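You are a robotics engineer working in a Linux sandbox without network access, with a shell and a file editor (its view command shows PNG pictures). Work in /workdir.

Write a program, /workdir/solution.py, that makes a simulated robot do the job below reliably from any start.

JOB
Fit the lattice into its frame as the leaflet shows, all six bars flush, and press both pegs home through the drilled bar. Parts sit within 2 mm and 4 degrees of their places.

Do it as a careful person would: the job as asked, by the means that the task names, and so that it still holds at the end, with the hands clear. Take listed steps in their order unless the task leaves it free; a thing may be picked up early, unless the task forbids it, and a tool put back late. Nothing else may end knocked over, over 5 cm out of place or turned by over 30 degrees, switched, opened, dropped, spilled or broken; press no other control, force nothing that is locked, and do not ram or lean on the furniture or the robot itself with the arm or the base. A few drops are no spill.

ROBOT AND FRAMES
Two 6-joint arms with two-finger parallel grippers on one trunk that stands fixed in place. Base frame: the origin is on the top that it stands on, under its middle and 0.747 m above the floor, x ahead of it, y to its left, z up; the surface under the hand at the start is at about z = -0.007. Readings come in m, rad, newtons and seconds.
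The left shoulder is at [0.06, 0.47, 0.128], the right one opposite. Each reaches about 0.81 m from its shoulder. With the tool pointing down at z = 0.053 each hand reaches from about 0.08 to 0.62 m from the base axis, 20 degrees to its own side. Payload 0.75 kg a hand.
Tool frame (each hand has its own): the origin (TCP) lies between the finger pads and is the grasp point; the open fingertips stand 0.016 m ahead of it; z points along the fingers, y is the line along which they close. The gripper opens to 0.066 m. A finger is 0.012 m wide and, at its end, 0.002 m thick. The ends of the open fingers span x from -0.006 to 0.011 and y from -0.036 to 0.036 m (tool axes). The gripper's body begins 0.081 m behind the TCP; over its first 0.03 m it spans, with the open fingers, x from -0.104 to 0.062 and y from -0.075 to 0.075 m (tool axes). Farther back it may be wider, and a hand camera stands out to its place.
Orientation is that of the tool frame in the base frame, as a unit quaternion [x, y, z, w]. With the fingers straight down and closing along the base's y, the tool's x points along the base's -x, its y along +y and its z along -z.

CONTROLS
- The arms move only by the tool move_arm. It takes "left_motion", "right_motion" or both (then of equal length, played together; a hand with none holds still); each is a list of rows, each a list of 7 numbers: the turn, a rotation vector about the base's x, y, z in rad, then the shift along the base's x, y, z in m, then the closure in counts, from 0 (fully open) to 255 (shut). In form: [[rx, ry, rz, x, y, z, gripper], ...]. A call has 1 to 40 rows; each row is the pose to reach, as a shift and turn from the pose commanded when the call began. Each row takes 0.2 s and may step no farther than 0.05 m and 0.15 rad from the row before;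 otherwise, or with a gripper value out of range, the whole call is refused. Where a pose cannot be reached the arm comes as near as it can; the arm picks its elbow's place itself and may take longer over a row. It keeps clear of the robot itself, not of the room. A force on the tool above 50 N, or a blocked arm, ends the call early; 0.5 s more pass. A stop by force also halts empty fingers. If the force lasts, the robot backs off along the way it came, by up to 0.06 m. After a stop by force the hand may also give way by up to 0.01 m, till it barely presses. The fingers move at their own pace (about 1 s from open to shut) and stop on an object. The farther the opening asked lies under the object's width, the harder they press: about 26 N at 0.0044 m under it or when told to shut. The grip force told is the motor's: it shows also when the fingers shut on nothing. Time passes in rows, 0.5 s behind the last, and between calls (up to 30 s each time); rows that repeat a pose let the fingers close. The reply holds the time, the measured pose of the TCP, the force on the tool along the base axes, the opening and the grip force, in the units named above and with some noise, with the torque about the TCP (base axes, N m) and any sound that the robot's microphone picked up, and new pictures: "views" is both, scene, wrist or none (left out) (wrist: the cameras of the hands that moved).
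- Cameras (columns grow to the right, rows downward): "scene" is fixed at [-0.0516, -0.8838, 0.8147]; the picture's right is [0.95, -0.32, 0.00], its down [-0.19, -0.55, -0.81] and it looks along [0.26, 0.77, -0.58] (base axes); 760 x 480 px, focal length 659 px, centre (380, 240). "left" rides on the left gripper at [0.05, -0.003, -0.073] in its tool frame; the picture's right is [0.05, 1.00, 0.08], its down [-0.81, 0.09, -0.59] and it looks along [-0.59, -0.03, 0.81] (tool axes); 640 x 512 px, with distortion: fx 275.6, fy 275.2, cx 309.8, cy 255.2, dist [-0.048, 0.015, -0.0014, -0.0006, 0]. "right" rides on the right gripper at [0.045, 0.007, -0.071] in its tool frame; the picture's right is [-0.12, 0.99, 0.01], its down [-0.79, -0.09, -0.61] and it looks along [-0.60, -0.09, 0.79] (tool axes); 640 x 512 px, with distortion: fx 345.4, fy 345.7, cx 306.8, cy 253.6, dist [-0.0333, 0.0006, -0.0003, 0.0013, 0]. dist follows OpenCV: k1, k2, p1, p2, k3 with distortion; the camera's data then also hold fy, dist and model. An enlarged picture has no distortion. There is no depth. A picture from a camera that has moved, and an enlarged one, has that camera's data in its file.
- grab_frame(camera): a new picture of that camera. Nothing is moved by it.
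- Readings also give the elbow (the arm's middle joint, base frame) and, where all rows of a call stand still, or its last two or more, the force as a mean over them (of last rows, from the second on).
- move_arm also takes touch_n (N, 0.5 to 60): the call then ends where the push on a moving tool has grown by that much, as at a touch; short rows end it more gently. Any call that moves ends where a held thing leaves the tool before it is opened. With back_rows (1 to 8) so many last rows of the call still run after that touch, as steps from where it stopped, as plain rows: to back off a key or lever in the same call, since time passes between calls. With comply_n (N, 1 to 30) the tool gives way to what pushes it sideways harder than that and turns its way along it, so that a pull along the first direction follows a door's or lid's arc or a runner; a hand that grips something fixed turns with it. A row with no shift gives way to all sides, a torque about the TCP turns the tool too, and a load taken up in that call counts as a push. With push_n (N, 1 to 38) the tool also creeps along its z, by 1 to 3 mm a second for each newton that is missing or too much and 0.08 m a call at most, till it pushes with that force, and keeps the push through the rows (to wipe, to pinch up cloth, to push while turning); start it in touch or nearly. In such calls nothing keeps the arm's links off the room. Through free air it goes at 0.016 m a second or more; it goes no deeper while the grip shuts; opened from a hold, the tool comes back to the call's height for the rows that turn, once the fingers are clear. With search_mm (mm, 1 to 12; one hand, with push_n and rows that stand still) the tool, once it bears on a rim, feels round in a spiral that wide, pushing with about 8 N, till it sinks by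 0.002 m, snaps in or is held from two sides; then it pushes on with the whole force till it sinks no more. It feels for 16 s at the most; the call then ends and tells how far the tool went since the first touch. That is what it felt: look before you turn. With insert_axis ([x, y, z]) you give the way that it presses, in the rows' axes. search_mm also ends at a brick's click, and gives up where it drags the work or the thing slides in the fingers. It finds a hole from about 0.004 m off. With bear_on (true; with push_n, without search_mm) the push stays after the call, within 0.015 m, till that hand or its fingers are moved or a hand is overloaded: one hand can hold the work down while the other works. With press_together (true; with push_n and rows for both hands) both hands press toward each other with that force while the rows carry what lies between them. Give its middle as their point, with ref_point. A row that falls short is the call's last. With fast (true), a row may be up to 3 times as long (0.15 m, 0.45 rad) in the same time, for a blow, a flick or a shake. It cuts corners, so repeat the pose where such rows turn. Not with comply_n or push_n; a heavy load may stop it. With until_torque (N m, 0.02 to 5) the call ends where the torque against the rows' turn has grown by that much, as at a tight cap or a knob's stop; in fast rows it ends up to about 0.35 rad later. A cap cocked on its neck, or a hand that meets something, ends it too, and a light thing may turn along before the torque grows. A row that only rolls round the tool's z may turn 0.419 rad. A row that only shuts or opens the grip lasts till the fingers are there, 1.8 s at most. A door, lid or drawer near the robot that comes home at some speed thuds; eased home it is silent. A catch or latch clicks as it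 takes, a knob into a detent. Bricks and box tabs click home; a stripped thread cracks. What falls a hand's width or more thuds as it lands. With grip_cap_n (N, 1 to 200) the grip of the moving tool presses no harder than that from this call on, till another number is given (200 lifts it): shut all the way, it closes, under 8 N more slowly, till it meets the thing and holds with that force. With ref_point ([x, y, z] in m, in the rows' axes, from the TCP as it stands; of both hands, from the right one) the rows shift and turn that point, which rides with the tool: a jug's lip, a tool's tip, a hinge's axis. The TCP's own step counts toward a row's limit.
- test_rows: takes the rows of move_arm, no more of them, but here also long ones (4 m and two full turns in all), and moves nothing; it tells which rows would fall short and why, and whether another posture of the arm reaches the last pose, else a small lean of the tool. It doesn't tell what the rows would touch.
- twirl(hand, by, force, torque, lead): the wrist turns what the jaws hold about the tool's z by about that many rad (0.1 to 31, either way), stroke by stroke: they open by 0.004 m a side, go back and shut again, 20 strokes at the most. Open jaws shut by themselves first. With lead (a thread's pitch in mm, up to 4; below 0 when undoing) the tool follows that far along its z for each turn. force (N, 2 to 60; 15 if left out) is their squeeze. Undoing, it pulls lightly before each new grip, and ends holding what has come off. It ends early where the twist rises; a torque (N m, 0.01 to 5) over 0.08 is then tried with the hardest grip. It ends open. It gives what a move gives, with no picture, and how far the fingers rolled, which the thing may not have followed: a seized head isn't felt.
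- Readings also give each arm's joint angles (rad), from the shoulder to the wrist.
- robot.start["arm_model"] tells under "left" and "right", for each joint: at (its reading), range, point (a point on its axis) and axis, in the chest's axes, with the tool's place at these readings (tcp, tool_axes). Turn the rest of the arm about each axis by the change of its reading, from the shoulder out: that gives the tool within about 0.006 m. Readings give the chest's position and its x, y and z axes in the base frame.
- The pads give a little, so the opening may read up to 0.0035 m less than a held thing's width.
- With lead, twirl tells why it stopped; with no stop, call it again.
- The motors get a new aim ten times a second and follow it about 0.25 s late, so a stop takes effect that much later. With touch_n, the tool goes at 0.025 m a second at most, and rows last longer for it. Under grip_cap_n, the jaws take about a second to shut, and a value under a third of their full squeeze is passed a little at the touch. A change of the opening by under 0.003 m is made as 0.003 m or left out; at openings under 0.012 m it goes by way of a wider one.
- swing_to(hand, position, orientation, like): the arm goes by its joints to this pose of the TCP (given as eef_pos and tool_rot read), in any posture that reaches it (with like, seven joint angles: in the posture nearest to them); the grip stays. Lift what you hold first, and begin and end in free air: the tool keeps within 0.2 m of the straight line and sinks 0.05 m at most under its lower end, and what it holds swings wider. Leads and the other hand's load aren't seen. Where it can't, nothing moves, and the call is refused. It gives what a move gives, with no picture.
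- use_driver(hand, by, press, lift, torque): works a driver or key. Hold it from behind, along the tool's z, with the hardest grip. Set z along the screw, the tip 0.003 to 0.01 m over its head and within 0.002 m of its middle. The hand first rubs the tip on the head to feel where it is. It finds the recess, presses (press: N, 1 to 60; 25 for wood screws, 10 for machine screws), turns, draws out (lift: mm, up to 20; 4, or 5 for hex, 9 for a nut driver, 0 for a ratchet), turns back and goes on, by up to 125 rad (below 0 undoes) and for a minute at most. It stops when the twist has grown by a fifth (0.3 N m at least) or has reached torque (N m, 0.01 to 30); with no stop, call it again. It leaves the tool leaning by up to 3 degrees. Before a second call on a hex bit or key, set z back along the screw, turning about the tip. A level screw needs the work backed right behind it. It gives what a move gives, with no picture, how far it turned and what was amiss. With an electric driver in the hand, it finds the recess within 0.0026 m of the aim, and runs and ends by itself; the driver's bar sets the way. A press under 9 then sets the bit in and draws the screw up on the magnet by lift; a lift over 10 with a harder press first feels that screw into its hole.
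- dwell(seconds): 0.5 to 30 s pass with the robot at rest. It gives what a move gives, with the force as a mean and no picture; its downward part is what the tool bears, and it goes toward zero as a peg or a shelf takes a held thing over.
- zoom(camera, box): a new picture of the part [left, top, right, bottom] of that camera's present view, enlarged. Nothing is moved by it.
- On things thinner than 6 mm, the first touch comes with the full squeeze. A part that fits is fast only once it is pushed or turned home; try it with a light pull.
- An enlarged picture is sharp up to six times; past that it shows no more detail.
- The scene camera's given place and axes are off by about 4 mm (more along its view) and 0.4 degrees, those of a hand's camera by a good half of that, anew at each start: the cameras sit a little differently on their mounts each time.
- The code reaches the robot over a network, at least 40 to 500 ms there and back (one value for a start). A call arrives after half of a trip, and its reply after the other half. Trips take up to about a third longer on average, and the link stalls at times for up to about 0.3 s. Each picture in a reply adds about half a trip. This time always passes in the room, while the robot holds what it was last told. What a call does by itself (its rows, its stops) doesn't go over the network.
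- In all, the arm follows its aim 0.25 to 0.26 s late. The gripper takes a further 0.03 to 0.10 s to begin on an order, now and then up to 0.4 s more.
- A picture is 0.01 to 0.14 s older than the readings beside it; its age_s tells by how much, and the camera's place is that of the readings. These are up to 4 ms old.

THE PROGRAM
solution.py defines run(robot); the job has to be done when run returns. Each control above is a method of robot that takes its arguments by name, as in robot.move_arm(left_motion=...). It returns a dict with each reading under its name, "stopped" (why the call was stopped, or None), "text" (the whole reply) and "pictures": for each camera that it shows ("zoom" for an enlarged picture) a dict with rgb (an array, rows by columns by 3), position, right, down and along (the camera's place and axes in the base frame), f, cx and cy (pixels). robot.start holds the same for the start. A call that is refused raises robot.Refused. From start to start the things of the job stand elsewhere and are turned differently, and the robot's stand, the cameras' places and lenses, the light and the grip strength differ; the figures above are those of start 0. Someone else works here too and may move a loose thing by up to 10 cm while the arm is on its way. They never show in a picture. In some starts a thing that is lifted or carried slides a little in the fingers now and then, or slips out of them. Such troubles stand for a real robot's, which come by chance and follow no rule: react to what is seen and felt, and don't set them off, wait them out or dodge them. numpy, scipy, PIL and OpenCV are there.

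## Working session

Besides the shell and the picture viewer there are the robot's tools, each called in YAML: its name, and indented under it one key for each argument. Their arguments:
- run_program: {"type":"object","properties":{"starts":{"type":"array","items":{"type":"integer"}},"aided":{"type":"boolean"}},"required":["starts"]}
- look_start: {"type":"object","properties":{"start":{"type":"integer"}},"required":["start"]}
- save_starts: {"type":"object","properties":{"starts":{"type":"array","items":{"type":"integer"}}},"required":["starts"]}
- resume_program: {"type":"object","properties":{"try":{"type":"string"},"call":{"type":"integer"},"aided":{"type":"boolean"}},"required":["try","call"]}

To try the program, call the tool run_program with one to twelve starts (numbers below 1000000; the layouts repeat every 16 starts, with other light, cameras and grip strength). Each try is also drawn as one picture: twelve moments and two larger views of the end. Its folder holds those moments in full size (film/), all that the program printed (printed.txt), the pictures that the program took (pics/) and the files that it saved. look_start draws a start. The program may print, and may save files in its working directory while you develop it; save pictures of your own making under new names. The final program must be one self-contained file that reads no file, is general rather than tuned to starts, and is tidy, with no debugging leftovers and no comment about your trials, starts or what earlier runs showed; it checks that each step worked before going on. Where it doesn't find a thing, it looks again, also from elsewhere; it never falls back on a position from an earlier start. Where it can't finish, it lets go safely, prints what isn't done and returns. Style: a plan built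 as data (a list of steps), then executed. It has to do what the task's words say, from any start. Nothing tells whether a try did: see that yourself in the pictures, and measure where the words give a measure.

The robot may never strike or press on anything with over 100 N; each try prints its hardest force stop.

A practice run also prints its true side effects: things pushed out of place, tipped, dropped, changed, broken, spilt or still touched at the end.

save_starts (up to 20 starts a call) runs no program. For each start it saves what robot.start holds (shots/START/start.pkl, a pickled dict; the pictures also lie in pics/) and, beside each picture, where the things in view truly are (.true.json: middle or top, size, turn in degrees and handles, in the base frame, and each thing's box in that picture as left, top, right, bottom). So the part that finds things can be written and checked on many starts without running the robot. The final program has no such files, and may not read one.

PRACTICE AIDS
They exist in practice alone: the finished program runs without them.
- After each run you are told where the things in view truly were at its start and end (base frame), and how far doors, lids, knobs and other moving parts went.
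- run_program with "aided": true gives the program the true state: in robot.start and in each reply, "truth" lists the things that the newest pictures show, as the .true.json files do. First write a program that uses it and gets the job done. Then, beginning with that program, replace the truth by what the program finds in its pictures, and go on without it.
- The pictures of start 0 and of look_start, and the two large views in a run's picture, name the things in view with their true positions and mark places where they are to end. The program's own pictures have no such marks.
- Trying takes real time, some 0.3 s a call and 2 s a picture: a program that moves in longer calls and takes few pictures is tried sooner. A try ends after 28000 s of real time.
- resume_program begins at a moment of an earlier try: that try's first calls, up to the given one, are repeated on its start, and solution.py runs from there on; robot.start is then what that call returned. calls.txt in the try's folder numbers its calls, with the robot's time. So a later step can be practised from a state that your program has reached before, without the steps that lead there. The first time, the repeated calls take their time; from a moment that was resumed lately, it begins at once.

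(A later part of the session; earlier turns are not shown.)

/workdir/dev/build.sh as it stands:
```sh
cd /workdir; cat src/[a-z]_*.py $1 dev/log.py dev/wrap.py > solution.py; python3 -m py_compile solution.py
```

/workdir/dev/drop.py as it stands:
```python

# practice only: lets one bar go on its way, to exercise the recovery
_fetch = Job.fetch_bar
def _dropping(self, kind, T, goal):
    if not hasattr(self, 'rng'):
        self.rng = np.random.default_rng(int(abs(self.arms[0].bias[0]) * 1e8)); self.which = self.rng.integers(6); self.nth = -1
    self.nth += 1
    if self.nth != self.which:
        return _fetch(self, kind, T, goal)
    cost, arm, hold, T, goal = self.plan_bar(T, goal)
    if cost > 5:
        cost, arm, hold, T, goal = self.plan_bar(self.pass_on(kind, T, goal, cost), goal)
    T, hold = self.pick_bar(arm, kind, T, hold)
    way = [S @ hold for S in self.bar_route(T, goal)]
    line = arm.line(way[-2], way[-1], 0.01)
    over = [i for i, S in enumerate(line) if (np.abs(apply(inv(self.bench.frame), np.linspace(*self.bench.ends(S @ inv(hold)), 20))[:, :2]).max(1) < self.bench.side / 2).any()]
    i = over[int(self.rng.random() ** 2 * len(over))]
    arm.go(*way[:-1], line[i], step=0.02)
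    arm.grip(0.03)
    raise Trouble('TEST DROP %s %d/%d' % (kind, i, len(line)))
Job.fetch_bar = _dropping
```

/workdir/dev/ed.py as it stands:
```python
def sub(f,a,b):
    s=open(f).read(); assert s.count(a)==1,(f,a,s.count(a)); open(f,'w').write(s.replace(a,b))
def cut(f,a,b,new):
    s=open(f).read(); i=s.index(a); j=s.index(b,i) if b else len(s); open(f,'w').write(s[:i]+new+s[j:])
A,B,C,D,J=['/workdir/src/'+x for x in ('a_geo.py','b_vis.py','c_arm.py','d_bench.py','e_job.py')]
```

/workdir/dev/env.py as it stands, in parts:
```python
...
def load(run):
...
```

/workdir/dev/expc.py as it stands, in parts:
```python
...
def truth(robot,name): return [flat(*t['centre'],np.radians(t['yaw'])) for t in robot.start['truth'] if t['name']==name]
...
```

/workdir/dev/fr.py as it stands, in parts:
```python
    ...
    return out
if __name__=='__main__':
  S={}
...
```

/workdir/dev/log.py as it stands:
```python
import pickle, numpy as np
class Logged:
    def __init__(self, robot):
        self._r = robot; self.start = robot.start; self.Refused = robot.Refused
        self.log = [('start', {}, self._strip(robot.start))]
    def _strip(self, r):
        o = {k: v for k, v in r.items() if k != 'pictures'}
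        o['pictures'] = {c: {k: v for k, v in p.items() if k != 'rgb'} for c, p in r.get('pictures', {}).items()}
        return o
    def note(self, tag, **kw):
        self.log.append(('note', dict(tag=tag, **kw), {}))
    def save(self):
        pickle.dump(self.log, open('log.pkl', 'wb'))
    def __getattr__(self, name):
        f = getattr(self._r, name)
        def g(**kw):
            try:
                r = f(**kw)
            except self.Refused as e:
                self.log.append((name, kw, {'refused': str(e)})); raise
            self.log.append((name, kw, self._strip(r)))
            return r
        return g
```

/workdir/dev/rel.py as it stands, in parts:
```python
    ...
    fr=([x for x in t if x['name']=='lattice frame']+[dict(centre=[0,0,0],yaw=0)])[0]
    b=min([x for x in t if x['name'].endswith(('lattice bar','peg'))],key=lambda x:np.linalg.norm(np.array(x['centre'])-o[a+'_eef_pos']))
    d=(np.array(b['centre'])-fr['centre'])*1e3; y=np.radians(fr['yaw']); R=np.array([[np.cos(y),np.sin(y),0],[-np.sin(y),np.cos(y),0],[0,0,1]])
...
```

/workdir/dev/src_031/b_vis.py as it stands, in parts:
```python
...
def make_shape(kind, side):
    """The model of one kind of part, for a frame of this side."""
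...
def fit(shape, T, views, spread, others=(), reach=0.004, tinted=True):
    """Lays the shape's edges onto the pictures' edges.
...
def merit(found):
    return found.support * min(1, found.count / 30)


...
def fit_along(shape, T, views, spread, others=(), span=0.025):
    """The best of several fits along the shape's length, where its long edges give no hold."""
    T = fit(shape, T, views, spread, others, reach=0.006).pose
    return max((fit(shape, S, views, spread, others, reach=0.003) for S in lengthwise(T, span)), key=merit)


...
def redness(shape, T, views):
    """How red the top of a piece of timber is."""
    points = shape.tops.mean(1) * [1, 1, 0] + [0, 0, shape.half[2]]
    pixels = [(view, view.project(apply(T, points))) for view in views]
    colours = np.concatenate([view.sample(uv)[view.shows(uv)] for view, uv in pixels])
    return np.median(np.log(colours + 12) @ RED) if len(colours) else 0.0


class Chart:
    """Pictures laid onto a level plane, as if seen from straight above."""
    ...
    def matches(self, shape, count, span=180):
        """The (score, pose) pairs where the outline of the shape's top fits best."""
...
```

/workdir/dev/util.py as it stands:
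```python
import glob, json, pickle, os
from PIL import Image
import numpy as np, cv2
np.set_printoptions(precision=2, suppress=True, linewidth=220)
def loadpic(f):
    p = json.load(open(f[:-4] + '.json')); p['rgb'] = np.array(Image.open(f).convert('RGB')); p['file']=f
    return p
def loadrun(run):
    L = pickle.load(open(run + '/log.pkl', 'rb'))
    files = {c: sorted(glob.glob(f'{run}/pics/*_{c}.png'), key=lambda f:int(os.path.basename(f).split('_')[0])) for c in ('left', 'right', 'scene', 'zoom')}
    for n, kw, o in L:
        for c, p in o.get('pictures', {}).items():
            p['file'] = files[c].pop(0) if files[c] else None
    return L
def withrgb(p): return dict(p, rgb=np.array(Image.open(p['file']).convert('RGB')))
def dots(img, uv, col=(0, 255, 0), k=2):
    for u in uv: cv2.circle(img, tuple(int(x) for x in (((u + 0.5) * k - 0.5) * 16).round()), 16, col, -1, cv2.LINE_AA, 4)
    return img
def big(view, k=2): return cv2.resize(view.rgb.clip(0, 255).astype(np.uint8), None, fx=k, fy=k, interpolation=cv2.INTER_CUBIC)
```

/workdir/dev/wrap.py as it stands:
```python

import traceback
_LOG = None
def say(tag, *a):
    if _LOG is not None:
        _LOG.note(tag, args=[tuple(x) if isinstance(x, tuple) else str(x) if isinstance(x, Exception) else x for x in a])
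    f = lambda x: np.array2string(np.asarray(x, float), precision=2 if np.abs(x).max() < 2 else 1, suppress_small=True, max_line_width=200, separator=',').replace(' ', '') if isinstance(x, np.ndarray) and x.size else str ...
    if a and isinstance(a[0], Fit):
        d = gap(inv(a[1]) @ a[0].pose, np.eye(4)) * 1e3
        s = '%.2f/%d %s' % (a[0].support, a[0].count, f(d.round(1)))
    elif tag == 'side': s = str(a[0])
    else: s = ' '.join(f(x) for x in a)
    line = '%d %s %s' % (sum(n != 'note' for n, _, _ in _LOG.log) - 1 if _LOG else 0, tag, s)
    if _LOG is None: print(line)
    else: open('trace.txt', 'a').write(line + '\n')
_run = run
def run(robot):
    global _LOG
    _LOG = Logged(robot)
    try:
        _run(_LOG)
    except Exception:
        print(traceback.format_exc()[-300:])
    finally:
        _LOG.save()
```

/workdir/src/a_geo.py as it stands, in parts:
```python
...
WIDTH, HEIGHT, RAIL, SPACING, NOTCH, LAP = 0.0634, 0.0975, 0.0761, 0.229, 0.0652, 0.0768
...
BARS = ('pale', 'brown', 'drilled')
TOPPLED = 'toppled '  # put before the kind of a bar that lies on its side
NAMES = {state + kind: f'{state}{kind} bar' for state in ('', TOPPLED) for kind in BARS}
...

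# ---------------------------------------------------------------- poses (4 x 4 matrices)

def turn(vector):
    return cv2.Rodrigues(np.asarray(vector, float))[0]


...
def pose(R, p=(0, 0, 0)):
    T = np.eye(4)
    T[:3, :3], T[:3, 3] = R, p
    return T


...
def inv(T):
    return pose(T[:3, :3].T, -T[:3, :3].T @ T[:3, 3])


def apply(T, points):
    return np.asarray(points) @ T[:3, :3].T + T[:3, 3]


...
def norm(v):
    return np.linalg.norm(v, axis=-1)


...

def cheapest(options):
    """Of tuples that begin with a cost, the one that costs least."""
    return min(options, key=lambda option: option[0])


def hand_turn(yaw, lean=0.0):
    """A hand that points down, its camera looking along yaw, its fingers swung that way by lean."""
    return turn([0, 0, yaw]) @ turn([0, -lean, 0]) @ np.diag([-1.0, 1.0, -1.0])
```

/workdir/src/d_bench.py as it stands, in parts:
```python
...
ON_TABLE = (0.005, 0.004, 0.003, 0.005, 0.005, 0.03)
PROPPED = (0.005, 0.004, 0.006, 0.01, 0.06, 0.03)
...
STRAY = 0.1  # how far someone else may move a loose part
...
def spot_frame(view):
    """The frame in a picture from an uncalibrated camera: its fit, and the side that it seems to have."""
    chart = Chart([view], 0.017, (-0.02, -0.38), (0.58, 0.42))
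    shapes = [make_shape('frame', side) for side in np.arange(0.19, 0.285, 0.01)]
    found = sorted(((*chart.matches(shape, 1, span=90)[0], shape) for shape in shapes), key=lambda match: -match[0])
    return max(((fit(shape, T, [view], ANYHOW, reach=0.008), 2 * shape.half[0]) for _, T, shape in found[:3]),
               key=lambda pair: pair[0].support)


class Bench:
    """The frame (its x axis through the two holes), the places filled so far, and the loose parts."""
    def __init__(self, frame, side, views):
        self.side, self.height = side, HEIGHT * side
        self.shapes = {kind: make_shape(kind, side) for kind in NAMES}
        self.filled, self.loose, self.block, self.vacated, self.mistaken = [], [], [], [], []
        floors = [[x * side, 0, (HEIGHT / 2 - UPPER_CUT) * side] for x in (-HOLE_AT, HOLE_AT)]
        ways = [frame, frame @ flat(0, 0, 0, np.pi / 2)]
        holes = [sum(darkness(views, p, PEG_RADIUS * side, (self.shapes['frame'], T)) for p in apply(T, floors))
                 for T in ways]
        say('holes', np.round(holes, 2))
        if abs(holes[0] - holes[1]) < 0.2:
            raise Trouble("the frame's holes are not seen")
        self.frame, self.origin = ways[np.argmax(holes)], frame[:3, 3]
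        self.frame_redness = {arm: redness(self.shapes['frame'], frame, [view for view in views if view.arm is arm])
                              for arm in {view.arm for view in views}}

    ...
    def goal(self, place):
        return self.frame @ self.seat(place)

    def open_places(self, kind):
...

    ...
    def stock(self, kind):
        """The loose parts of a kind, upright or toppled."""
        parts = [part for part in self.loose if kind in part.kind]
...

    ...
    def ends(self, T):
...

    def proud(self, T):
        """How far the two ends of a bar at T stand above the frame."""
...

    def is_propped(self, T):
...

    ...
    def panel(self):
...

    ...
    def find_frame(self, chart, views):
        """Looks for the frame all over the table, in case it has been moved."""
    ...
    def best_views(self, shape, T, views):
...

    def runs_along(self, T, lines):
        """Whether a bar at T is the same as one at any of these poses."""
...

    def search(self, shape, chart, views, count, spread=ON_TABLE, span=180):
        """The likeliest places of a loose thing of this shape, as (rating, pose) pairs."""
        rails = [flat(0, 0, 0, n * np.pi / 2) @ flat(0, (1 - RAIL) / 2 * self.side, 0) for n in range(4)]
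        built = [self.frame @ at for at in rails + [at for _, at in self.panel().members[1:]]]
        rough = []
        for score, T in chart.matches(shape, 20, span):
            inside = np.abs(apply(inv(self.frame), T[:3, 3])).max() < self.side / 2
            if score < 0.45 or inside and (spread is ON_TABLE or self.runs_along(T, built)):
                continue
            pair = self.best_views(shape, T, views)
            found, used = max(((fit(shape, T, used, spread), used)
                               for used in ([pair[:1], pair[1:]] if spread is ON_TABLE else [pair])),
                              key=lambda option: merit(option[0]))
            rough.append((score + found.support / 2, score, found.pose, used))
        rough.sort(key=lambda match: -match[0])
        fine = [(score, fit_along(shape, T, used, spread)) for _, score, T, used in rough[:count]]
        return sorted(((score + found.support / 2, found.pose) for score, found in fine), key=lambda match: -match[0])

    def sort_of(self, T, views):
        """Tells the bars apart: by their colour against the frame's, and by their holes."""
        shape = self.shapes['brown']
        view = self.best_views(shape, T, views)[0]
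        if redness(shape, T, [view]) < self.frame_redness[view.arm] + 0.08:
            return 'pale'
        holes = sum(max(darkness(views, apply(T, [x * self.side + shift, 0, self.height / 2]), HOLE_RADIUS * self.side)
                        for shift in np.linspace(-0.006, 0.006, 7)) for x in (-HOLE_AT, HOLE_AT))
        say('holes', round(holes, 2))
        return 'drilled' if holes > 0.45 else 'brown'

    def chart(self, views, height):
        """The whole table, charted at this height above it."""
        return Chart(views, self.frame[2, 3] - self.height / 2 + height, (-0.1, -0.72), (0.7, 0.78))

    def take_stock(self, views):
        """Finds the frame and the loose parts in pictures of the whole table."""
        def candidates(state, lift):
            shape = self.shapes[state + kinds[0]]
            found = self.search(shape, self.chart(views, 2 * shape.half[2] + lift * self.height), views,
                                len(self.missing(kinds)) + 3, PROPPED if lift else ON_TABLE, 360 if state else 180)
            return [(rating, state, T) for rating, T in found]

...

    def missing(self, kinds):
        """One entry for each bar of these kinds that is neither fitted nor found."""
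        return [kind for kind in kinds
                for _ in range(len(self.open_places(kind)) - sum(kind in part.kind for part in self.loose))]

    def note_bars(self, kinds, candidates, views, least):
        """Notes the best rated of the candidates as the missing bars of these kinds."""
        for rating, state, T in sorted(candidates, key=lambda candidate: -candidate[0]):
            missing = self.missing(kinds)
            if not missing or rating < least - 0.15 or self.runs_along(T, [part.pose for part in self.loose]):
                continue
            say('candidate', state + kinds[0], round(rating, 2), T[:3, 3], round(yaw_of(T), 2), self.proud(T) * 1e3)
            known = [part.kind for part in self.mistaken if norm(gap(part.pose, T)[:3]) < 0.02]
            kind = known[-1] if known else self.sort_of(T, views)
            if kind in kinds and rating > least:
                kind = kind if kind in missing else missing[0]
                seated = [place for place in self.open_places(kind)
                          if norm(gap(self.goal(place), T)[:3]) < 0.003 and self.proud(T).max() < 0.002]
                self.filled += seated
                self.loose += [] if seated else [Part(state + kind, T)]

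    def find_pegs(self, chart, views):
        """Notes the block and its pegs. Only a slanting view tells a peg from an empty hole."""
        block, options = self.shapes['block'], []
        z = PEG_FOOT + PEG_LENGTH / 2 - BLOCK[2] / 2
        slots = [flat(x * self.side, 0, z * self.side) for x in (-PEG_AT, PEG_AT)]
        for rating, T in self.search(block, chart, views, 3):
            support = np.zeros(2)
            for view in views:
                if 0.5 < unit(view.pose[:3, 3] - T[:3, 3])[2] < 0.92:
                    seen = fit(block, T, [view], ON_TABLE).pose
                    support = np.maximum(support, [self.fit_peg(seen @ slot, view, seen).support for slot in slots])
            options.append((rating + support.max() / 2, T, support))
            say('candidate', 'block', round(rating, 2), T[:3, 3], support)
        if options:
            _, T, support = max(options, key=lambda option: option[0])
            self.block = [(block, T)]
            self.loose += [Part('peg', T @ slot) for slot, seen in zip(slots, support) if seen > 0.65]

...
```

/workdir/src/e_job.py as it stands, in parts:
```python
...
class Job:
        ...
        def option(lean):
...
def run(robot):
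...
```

View /workdir/v/m.png

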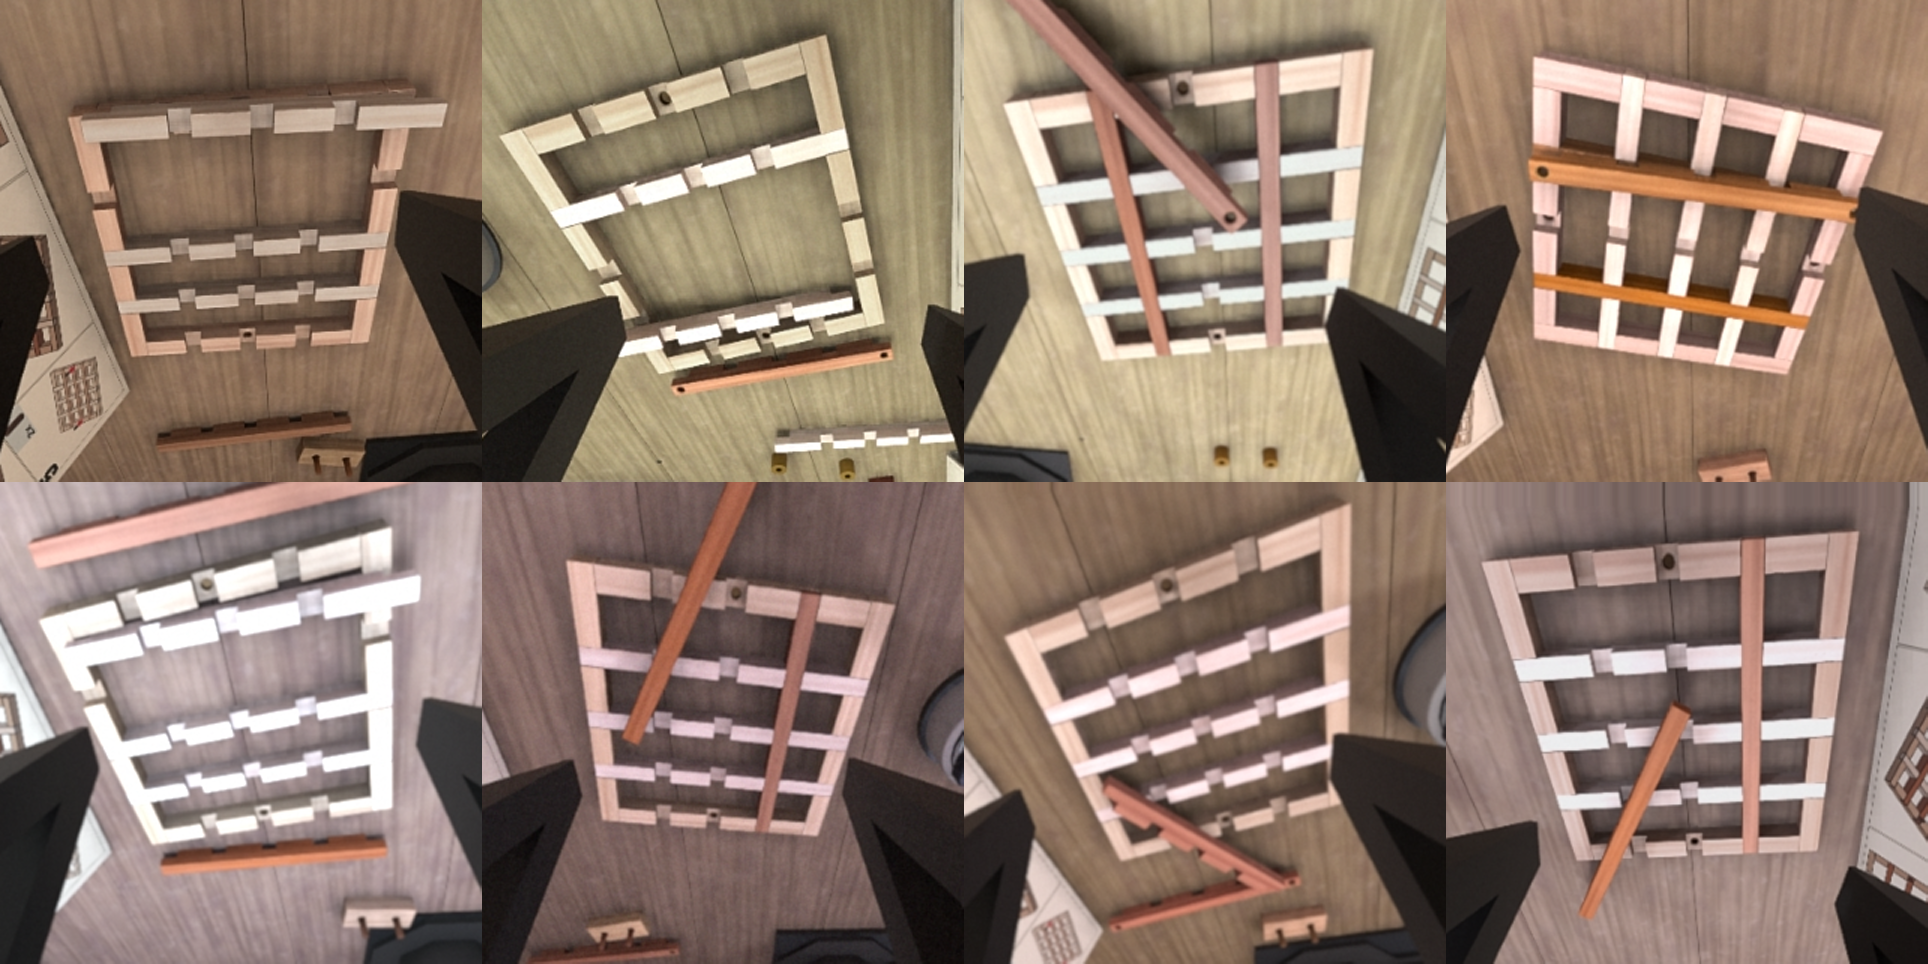

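```bash
cd /workdir && cat > dev/stock.py <<'E'
"""Replays every whole-table look of the given runs and compares the stock with the truth."""
from env import *
import env
from multiprocessing import Pool
def scans(run):
    job,V=load(run); k=0; marks=[]; known={}; out=[]
    for n,kw,o in job.log[1:]:
        k+=n!='note'
        if n=='note' and kw['tag']=='refound': marks.append((k,kw['args'][1]))
    calls=[o for n,kw,o in job.log if n!='note']
    for k,F in marks:
        W=[v for v in V if v.call<=k]
        W=W[-10:] if len(W)>18 else W[:5]+W[9:14]
        things=[]
        for v in W:
            t=calls[v.call].get('truth') or []; t=t if isinstance(t,list) else t['things']
            for x in t:
                if 'lattice bar' in x['name'] and not any(norm(np.subtract(x['centre'],y['centre']))<0.004 and x['name']==y['name'] for y in things): things.append(x)
        b=Bench.__new__(Bench); L=job.L; b.side=L; b.height=HEIGHT*L; b.shapes={q:make_shape(q,L) for q in NAMES}
        b.filled,b.loose,b.block,b.vacated,b.mistaken=[],[],[],[],[]; b.frame=F
        b.frame_redness={a:redness(b.shapes['frame'],job.FT,[v for v in V[2:9]+V[11:18] if v.arm is a]) for a in job.arms}
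        loose=[]
        for x in things:
            kind=x['name'].split()[0]
            p=[p for p in b.open_places(kind) if norm(b.goal(p)[:3,3]-x['centre'])<0.012 and abs(x['centre'][2]-F[2,3])<0.008]
            b.filled+=p; loose+=[] if p else [(kind,x)]
        out.append((k,b,W,loose))
    return out
def one(run):
    lines=[]
    for k,b,W,loose in scans(run):
        notes=[]; env.say=lambda *a:notes.append(a)
        t=time.process_time()
        try: b.take_stock(W)
        except Trouble as e: lines.append(f'{run[5:]} {k} {e}'); continue
        t=time.process_time()-t
        hit=lambda p,kind,x: kind in p.kind and norm(p.pose[:3,3]-x['centre'])<0.015 and (x['tilt']>45)==p.kind.startswith(TOPPLED)
        miss=[(kind,x['centre'],x['tilt'],[(a[1],float(a[2])) for a in notes if a[0]=='candidate' and norm((a[3]-x['centre'])[:2])<0.04][:4]) for kind,x in loose if not any(hit(p,kind,x) for p in b.loose)]
        false=[(p.kind,p.pose[:3,3].round(3).tolist()) for p in b.loose if p.kind!='peg' and not any(hit(p,*l) for l in loose)]
        lines.append(f'{run[5:]} {k} {t:.0f}s '+(f'MISS {miss} FALSE {false}' if miss or false else 'ok'))
    return lines
if __name__=='__main__':
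    R=sum(Pool(2).map(one,sorted(sum([glob.glob('runs/'+a) for a in sys.argv[1:]],[])),1),[])
    print(sum(r.endswith('ok') for r in R),'of',len(R)); print('\n'.join(r for r in R if not r.endswith('ok')))
E
time python3 dev/stock.py '032*'
```

```text
14 of 34
032_start0 79 17s MISS [('pale', [0.282, -0.052, 0.026], 0, [])] FALSE []
032_start0 92 18s MISS [('pale', [0.282, -0.052, 0.026], 0, [])] FALSE []
032_start0 105 17s MISS [('pale', [0.282, -0.052, 0.026], 0, [])] FALSE []
032_start0 118 16s MISS [('pale', [0.282, -0.052, 0.026], 0, [])] FALSE []
032_start2 59 19s MISS [('pale', [0.252, -0.064, 0.021], 8, [('pale', 0.97), ('pale', 0.95)])] FALSE []
032_start2 87 19s MISS [('pale', [0.251, -0.063, 0.021], 8, [('pale', 0.97)])] FALSE []
032_start2 100 19s MISS [('pale', [0.251, -0.063, 0.021], 8, [('pale', 0.96)])] FALSE []
032_start2 113 17s MISS [('pale', [0.251, -0.063, 0.021], 8, [('pale', 0.98), ('pale', 0.95)])] FALSE []
032_start2 126 19s MISS [('pale', [0.251, -0.063, 0.021], 8, [('pale', 0.97), ('pale', 0.96)])] FALSE []
032_start3 128 14s MISS [('drilled', [0.242, 0.111, 0.029], 12, [])] FALSE []
032_start3 141 15s MISS [('drilled', [0.242, 0.111, 0.029], 12, [])] FALSE []
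032_start3 154 16s MISS [('drilled', [0.242, 0.111, 0.029], 12, [('brown', 0.96)])] FALSE []
032_start3 167 15s MISS [('drilled', [0.242, 0.111, 0.029], 12, [])] FALSE []
032_start5 133 13s MISS [('drilled', [0.306, -0.085, 0.032], 0, [])] FALSE []
032_start5 146 17s MISS [('drilled', [0.306, -0.085, 0.032], 0, [])] FALSE []
032_start5 159 16s MISS [('drilled', [0.306, -0.085, 0.032], 0, [])] FALSE []
032_start5 172 15s MISS [('drilled', [0.306, -0.085, 0.032], 0, [])] FALSE []
032_start7 79 17s MISS [('pale', [0.316, -0.054, 0.026], 3, [('pale', 0.97)])] FALSE []
032_start7 92 18s MISS [('pale', [0.316, -0.054, 0.026], 3, [('pale', 0.98), ('pale', 0.9)])] FALSE []
032_start7 105 18s MISS [('pale', [0.316, -0.054, 0.026], 3, [('pale', 1.0), ('pale', 0.92)])] FALSE []
real	4m29.372s
user	8m43.261s
sys	0m1.595s
```

```bash
cd /workdir && cat > dev/t26.py <<'E'
from stock import *
def one(run):
    R=[]
    for k,b,W,loose in scans(run)[1:4]:
        env.say=lambda *a:None
        chart=b.chart(W,b.height); b.find_frame(chart,W)
        for kinds in (BARS[:1],BARS[1:]):
            if b.missing(kinds):
                sh=b.shapes[kinds[0]]
                b.note_bars(kinds,[(r,'',T) for r,T in b.search(sh,chart,W,len(b.missing(kinds))+3)],W,1.1)
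        for kinds in (BARS[:1],BARS[1:]):
            if not b.missing(kinds): continue
            t=time.process_time(); C=[]
            for state,lift in itertools.product(('',TOPPLED),(0,0.5,1)):
                sh=b.shapes[state+kinds[0]]
                for score,T in b.chart(W,2*sh.half[2]+lift*b.height).matches(sh,24,360 if state else 180):
                    near=np.abs(apply(inv(b.frame),b.ends(T))[:,:2]).max(1).min()<0.7*b.side
                    if score<0.33 or b.runs_along(T,[p.pose for p in b.loose]): continue
                    pair=b.best_views(sh,T,W)
                    f=max((fit(sh,T@pose(turn([0,p,0])),pair,PROPPED if lift else ON_TABLE,reach=0.006) for p in ((0,-0.15,0.15) if lift else (0,))),key=merit)
                    C.append((merit(f)+score/2,score,state,lift,f.pose,pair))
            C.sort(key=lambda c:-c[0]); out=[]
            for r,score,state,lift,T,pair in C:
                if np.abs(apply(inv(b.frame),T[:3,3])).max()<b.side/2 and not b.is_propped(T): continue
                sh=b.shapes[state+kinds[0]]
                f=fit_along(sh,T,pair,PROPPED if lift else ON_TABLE)
                g=fit(sh,f.pose,pair,PROPPED if lift else ON_TABLE,[(b.panel(),b.frame)],reach=0.001,tinted=False)
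                true=any(norm(f.pose[:3,3]-x['centre'])<0.015 and (x['tilt']>45)==bool(state) and kind in kinds for kind,x in loose)
                out.append((true,state[:1],lift,round(float(score),2),round(float(f.support),2),round(float(g.support),2),b.sort_of(f.pose,W) in kinds,f.pose[:2,3].round(2).tolist(),(b.proud(f.pose)*1e3).round().tolist(),len(out)))
                if len(out)>=14: break
            R.append((run[5:],k,round(time.process_time()-t),out))
    return R
R=sum(Pool(2).map(one,sorted(glob.glob('runs/032*')),1),[])
pickle.dump(R,open('dev/t26.pkl','wb'))
for run,k,t,out in R:
    out.sort(key=lambda o:-o[4]-o[3]/2)
    print(run,k,t,'T',[o[1:6]+o[-1:] for o in out if o[0]][:1],'F',[o[1:6]+o[7:9] for o in out if not o[0] and o[6]][:2])
E
time python3 dev/t26.py
```

```text
032_start0 79 17 T [('', 1, 0.64, 0.97, 0.97, 0)] F [('', 0.5, 0.52, 0.64, 0.67, [0.2, 0.07], [10.0, 52.0]), ('', 0.5, 0.54, 0.62, 0.66, [0.39, 0.07], [20.0, 62.0])]
032_start0 92 19 T [('', 1, 0.66, 0.94, 0.95, 0)] F [('', 1, 0.46, 0.71, 0.78, [0.2, 0.09], [7.0, 54.0]), ('', 1, 0.4, 0.67, 0.79, [0.3, 0.16], [1.0, 0.0])]
032_start0 105 19 T [('', 1, 0.66, 0.97, 0.97, 0)] F [('t', 1, 0.37, 0.77, 0.82, [0.28, -0.06], [26.0, 26.0]), ('', 1, 0.47, 0.65, 0.7, [0.2, 0.08], [8.0, 39.0])]
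032_start1 43 18 T [('t', 0, 0.75, 0.94, 0.93, 0)] F [('', 0, 0.5, 0.54, 0.59, [0.26, 0.22], [-6.0, -4.0]), ('', 1, 0.53, 0.51, 0.59, [0.36, -0.01], [15.0, 6.0])]
032_start1 142 20 T [('', 1, 0.82, 0.93, 0.93, 0)] F [('', 1, 0.51, 0.71, 0.71, [0.27, -0.58], [34.0, 17.0]), ('', 0.5, 0.52, 0.68, 0.68, [0.28, -0.64], [17.0, 25.0])]
032_start2 59 19 T [('', 0.5, 0.5, 0.95, 0.95, 0)] F [('', 1, 0.4, 0.77, 0.8, [0.26, -0.6], [9.0, -0.0]), ('', 0, 0.44, 0.71, 0.73, [0.26, -0.56], [4.0, 3.0])]
032_start2 87 17 T [('', 1, 0.49, 0.97, 0.97, 0)] F [('', 0.5, 0.54, 0.8, 0.81, [0.26, -0.6], [17.0, 1.0]), ('', 0, 0.55, 0.79, 0.81, [0.26, -0.6], [2.0, 1.0])]
032_start2 100 18 T [('', 0.5, 0.47, 0.98, 0.98, 0)] F [('', 0.5, 0.5, 0.82, 0.83, [0.26, -0.59], [-4.0, 7.0]), ('', 0, 0.51, 0.8, 0.82, [0.26, -0.6], [3.0, 1.0])]
032_start3 128 19 T [('', 1, 0.51, 0.9, 0.92, 0)] F [('', 0.5, 0.47, 0.69, 0.69, [0.39, -0.57], [-3.0, -5.0]), ('', 0, 0.51, 0.66, 0.7, [0.39, -0.57], [-4.0, -4.0])]
032_start3 141 17 T [('', 0.5, 0.49, 0.6, 0.67, 2)] F [('', 0, 0.57, 0.59, 0.62, [0.4, -0.58], [-6.0, -6.0]), ('', 1, 0.53, 0.59, 0.62, [0.39, -0.58], [12.0, 22.0])]
032_start3 154 18 T [('', 1, 0.53, 0.87, 0.88, 0)] F [('', 0, 0.57, 0.66, 0.7, [0.4, -0.61], [-7.0, -6.0]), ('', 0.5, 0.55, 0.66, 0.71, [0.4, -0.61], [-6.0, -7.0])]
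032_start4 113 21 T [('t', 1, 0.74, 0.9, 0.91, 0)] F [('', 0.5, 0.57, 0.73, 0.76, [0.52, -0.48], [1.0, -3.0]), ('', 0, 0.57, 0.69, 0.7, [0.52, -0.5], [-1.0, -1.0])]
032_start5 133 18 T [('', 1, 0.73, 0.96, 0.97, 0)] F [('', 0, 0.34, 0.82, 0.83, [0.39, -0.62], [-7.0, -8.0]), ('t', 1, 0.51, 0.63, 0.68, [0.31, -0.09], [15.0, 18.0])]
032_start5 146 20 T [('', 1, 0.69, 0.87, 0.87, 0)] F [('', 0.5, 0.55, 0.73, 0.76, [0.39, -0.63], [-6.0, -2.0]), ('', 0, 0.56, 0.72, 0.74, [0.39, -0.61], [-2.0, -1.0])]
032_start5 159 18 T [('', 1, 0.72, 0.93, 0.93, 0)] F [('', 0, 0.36, 0.75, 0.77, [0.31, -0.63], [-2.0, -3.0]), ('', 0.5, 0.35, 0.74, 0.78, [0.32, -0.55], [-11.0, 26.0])]
032_start7 79 17 T [('', 1, 0.55, 0.84, 0.84, 0)] F [('', 0, 0.45, 0.67, 0.7, [0.28, -0.6], [-6.0, -7.0]), ('t', 0.5, 0.38, 0.48, 0.53, [0.31, 0.1], [6.0, 7.0])]
032_start7 92 19 T [('', 1, 0.56, 0.85, 0.86, 0)] F [('t', 0.5, 0.47, 0.6, 0.66, [0.3, 0.16], [6.0, 8.0]), ('t', 1, 0.39, 0.59, 0.64, [0.32, -0.06], [30.0, 22.0])]
032_start7 105 19 T [('', 1, 0.56, 0.87, 0.88, 0)] F [('', 1, 0.4, 0.63, 0.65, [0.3, 0.16], [2.0, 2.0]), ('', 0.5, 0.41, 0.47, 0.6, [0.28, -0.6], [-10.0, -1.0])]
032_start9 111 21 T [('', 1, 0.82, 0.89, 0.9, 0)] F [('', 0.5, 0.59, 0.63, 0.63, [0.52, -0.46], [12.0, 8.0]), ('', 0, 0.59, 0.63, 0.64, [0.53, -0.48], [-0.0, -0.0])]
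real	3m53.499s
user	7m39.094s
sys	0m0.844s
```

```bash
cd /workdir && PYTHONPATH=dev python3 - <<'E'
from ed import *
cut(D,'    def search(self','    def sort_of','''    def is_over_frame(self, T):
        return np.abs(apply(inv(self.frame), T[:3, 3])).max() < self.side / 2

    def search(self, shape, chart, views, count):
        """The likeliest places of a thing of this shape that stands on the table, as (rating, pose) pairs."""
        rough = []
        for score, T in chart.matches(shape, 20):
            if score > 0.45 and not self.is_over_frame(T):
                found, view = max(((fit(shape, T, [view], ON_TABLE), view) for view in self.best_views(shape, T, views)),
                                  key=lambda option: merit(option[0]))
                rough.append((score + found.support / 2, score, found.pose, view))
        fine = [(score, fit_along(shape, T, [view], ON_TABLE)) for _, score, T, view in best_first(rough)[:count]]
        return [(score + found.support / 2, found.pose) for score, found in fine]

    def search_fallen(self, kind, views):
        """Like search, for a bar that may lie on its side or on other parts: (rating, pose, state) triples."""
        def is_new(T):
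            fitted = self.is_over_frame(T) and not self.is_propped(T) and not self.runs_along(T, empty)
            return not fitted and not self.runs_along(T, [part.pose for part in self.loose])

        rough, empty = [], [self.goal(place) for bar in BARS for place in self.open_places(bar)]
        for state, lift in itertools.product(('', TOPPLED), (0, 0.5, 1)):
            shape, spread = self.shapes[state + kind], PROPPED if lift else ON_TABLE
            slopes = [pose(turn([0, pitch, 0])) for pitch in (0, -0.15, 0.15) if lift or not pitch]
            chart = self.chart(views, 2 * shape.half[2] + lift * self.height, self.kit_ys)
            for score, T in chart.matches(shape, 20, 360 if state else 180):
                if score > 0.3 and min(self.kit_ys) - STRAY < T[1, 3] < max(self.kit_ys) + STRAY and is_new(T):
                    pair = self.best_views(shape, T, views)
                    found = max((fit(shape, T @ slope, pair, spread, reach=0.006) for slope in slopes), key=merit)
                    rough.append((merit(found) * is_new(found.pose) + score / 2, score, found.pose, pair, spread, state))
        fine = [(score, fit_along(self.shapes[state + kind], T, pair, spread, span=0.05), state)
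                for _, score, T, pair, spread, state in best_first(rough)[:8]]
        return [(merit(found) + score / 2, found.pose, state) for score, found, state in fine if is_new(found.pose)]

''')
cut(D,'    def chart(self','    def missing','''    def chart(self, views, height, ys=(-0.5, 0.56)):
        """The table round these values of y, charted at this height above it."""
        z = self.frame[2, 3] - self.height / 2 + height
        return Chart(views, z, (-0.1, min(ys) - 0.22), (0.7, max(ys) + 0.22))

    def take_stock(self, views):
        """Finds the frame and the loose parts in pictures of the whole table, the plainest to see first."""
        chart, standing = self.chart(views, self.height), {}
        self.find_frame(chart, views)
        self.loose, self.block = [], []
        for kinds in filter(self.missing, (BARS[:1], BARS[1:])):
            found = self.search(self.shapes[kinds[0]], chart, views, len(self.missing(kinds)) + 3)
            standing[kinds] = [(rating, T, '') for rating, T in found]
            self.note_bars(kinds, standing[kinds], views, 1.1)
        self.kit_ys += [part.pose[1, 3] for part in self.loose]
        for kinds in filter(self.missing, standing):
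            self.note_bars(kinds, self.search_fallen(kinds[0], views), views, 1.05)
            self.note_bars(kinds, standing[kinds], views, 1.02)
        self.find_pegs(chart, views)

''')
sub(D,"for rating, state, T in sorted(candidates, key=lambda candidate: -candidate[0]):","for rating, T, state in best_first(candidates):")
sub(D,"        self.frame, self.origin = ways[np.argmax(holes)], frame[:3, 3]\n","        self.frame, self.origin, self.kit_ys = ways[np.argmax(holes)], frame[:3, 3], [frame[1, 3]]\n")
sub(D,"found = sorted(((*chart.matches(shape, 1, span=90)[0], shape) for shape in shapes), key=lambda match: -match[0])","found = best_first((*chart.matches(shape, 1, span=90)[0], shape) for shape in shapes)")
sub(D,"max(options, key=lambda option: option[0])","best_first(options)[0]")
sub(A,'''def hand_turn(''','''def best_first(matches):
    """Tuples that begin with a rating, from the highest down."""
    return sorted(matches, key=lambda match: -match[0])


def hand_turn(''')
s=open(A).read(); i=s.index('def cheapest'); j=s.index('def hand_turn'); blk=s[i:j]; s=s[:i]+s[j:]
k=s.index('# ---------------------------------------------------------------- poses'); open(A,'w').write(s[:k]+blk+s[k:])
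sub('/workdir/dev/stock.py',"b.frame=F\n","b.frame=F; b.kit_ys=[x['centre'][1] for v in V[:18] for x in (lambda t:t if isinstance(t,list) else t['things'])(calls[v.call]['truth']) if 'lattice bar' in x['name']]\n")
E
time python3 dev/stock.py '032*'
```

```text
34 of 34

real	4m39.133s
user	9m9.737s
sys	0m0.974s
```

```bash
cd /workdir && python3 dev/final.py; sh dev/build.sh dev/drop.py; (python3 dev/stock.py '025*' '028*' '029*' '030*' '031*' > dev/stock.out 2>&1 &) ; echo started
```

```text
1493 lines; long: [(821, 121), (842, 121)]
started
```

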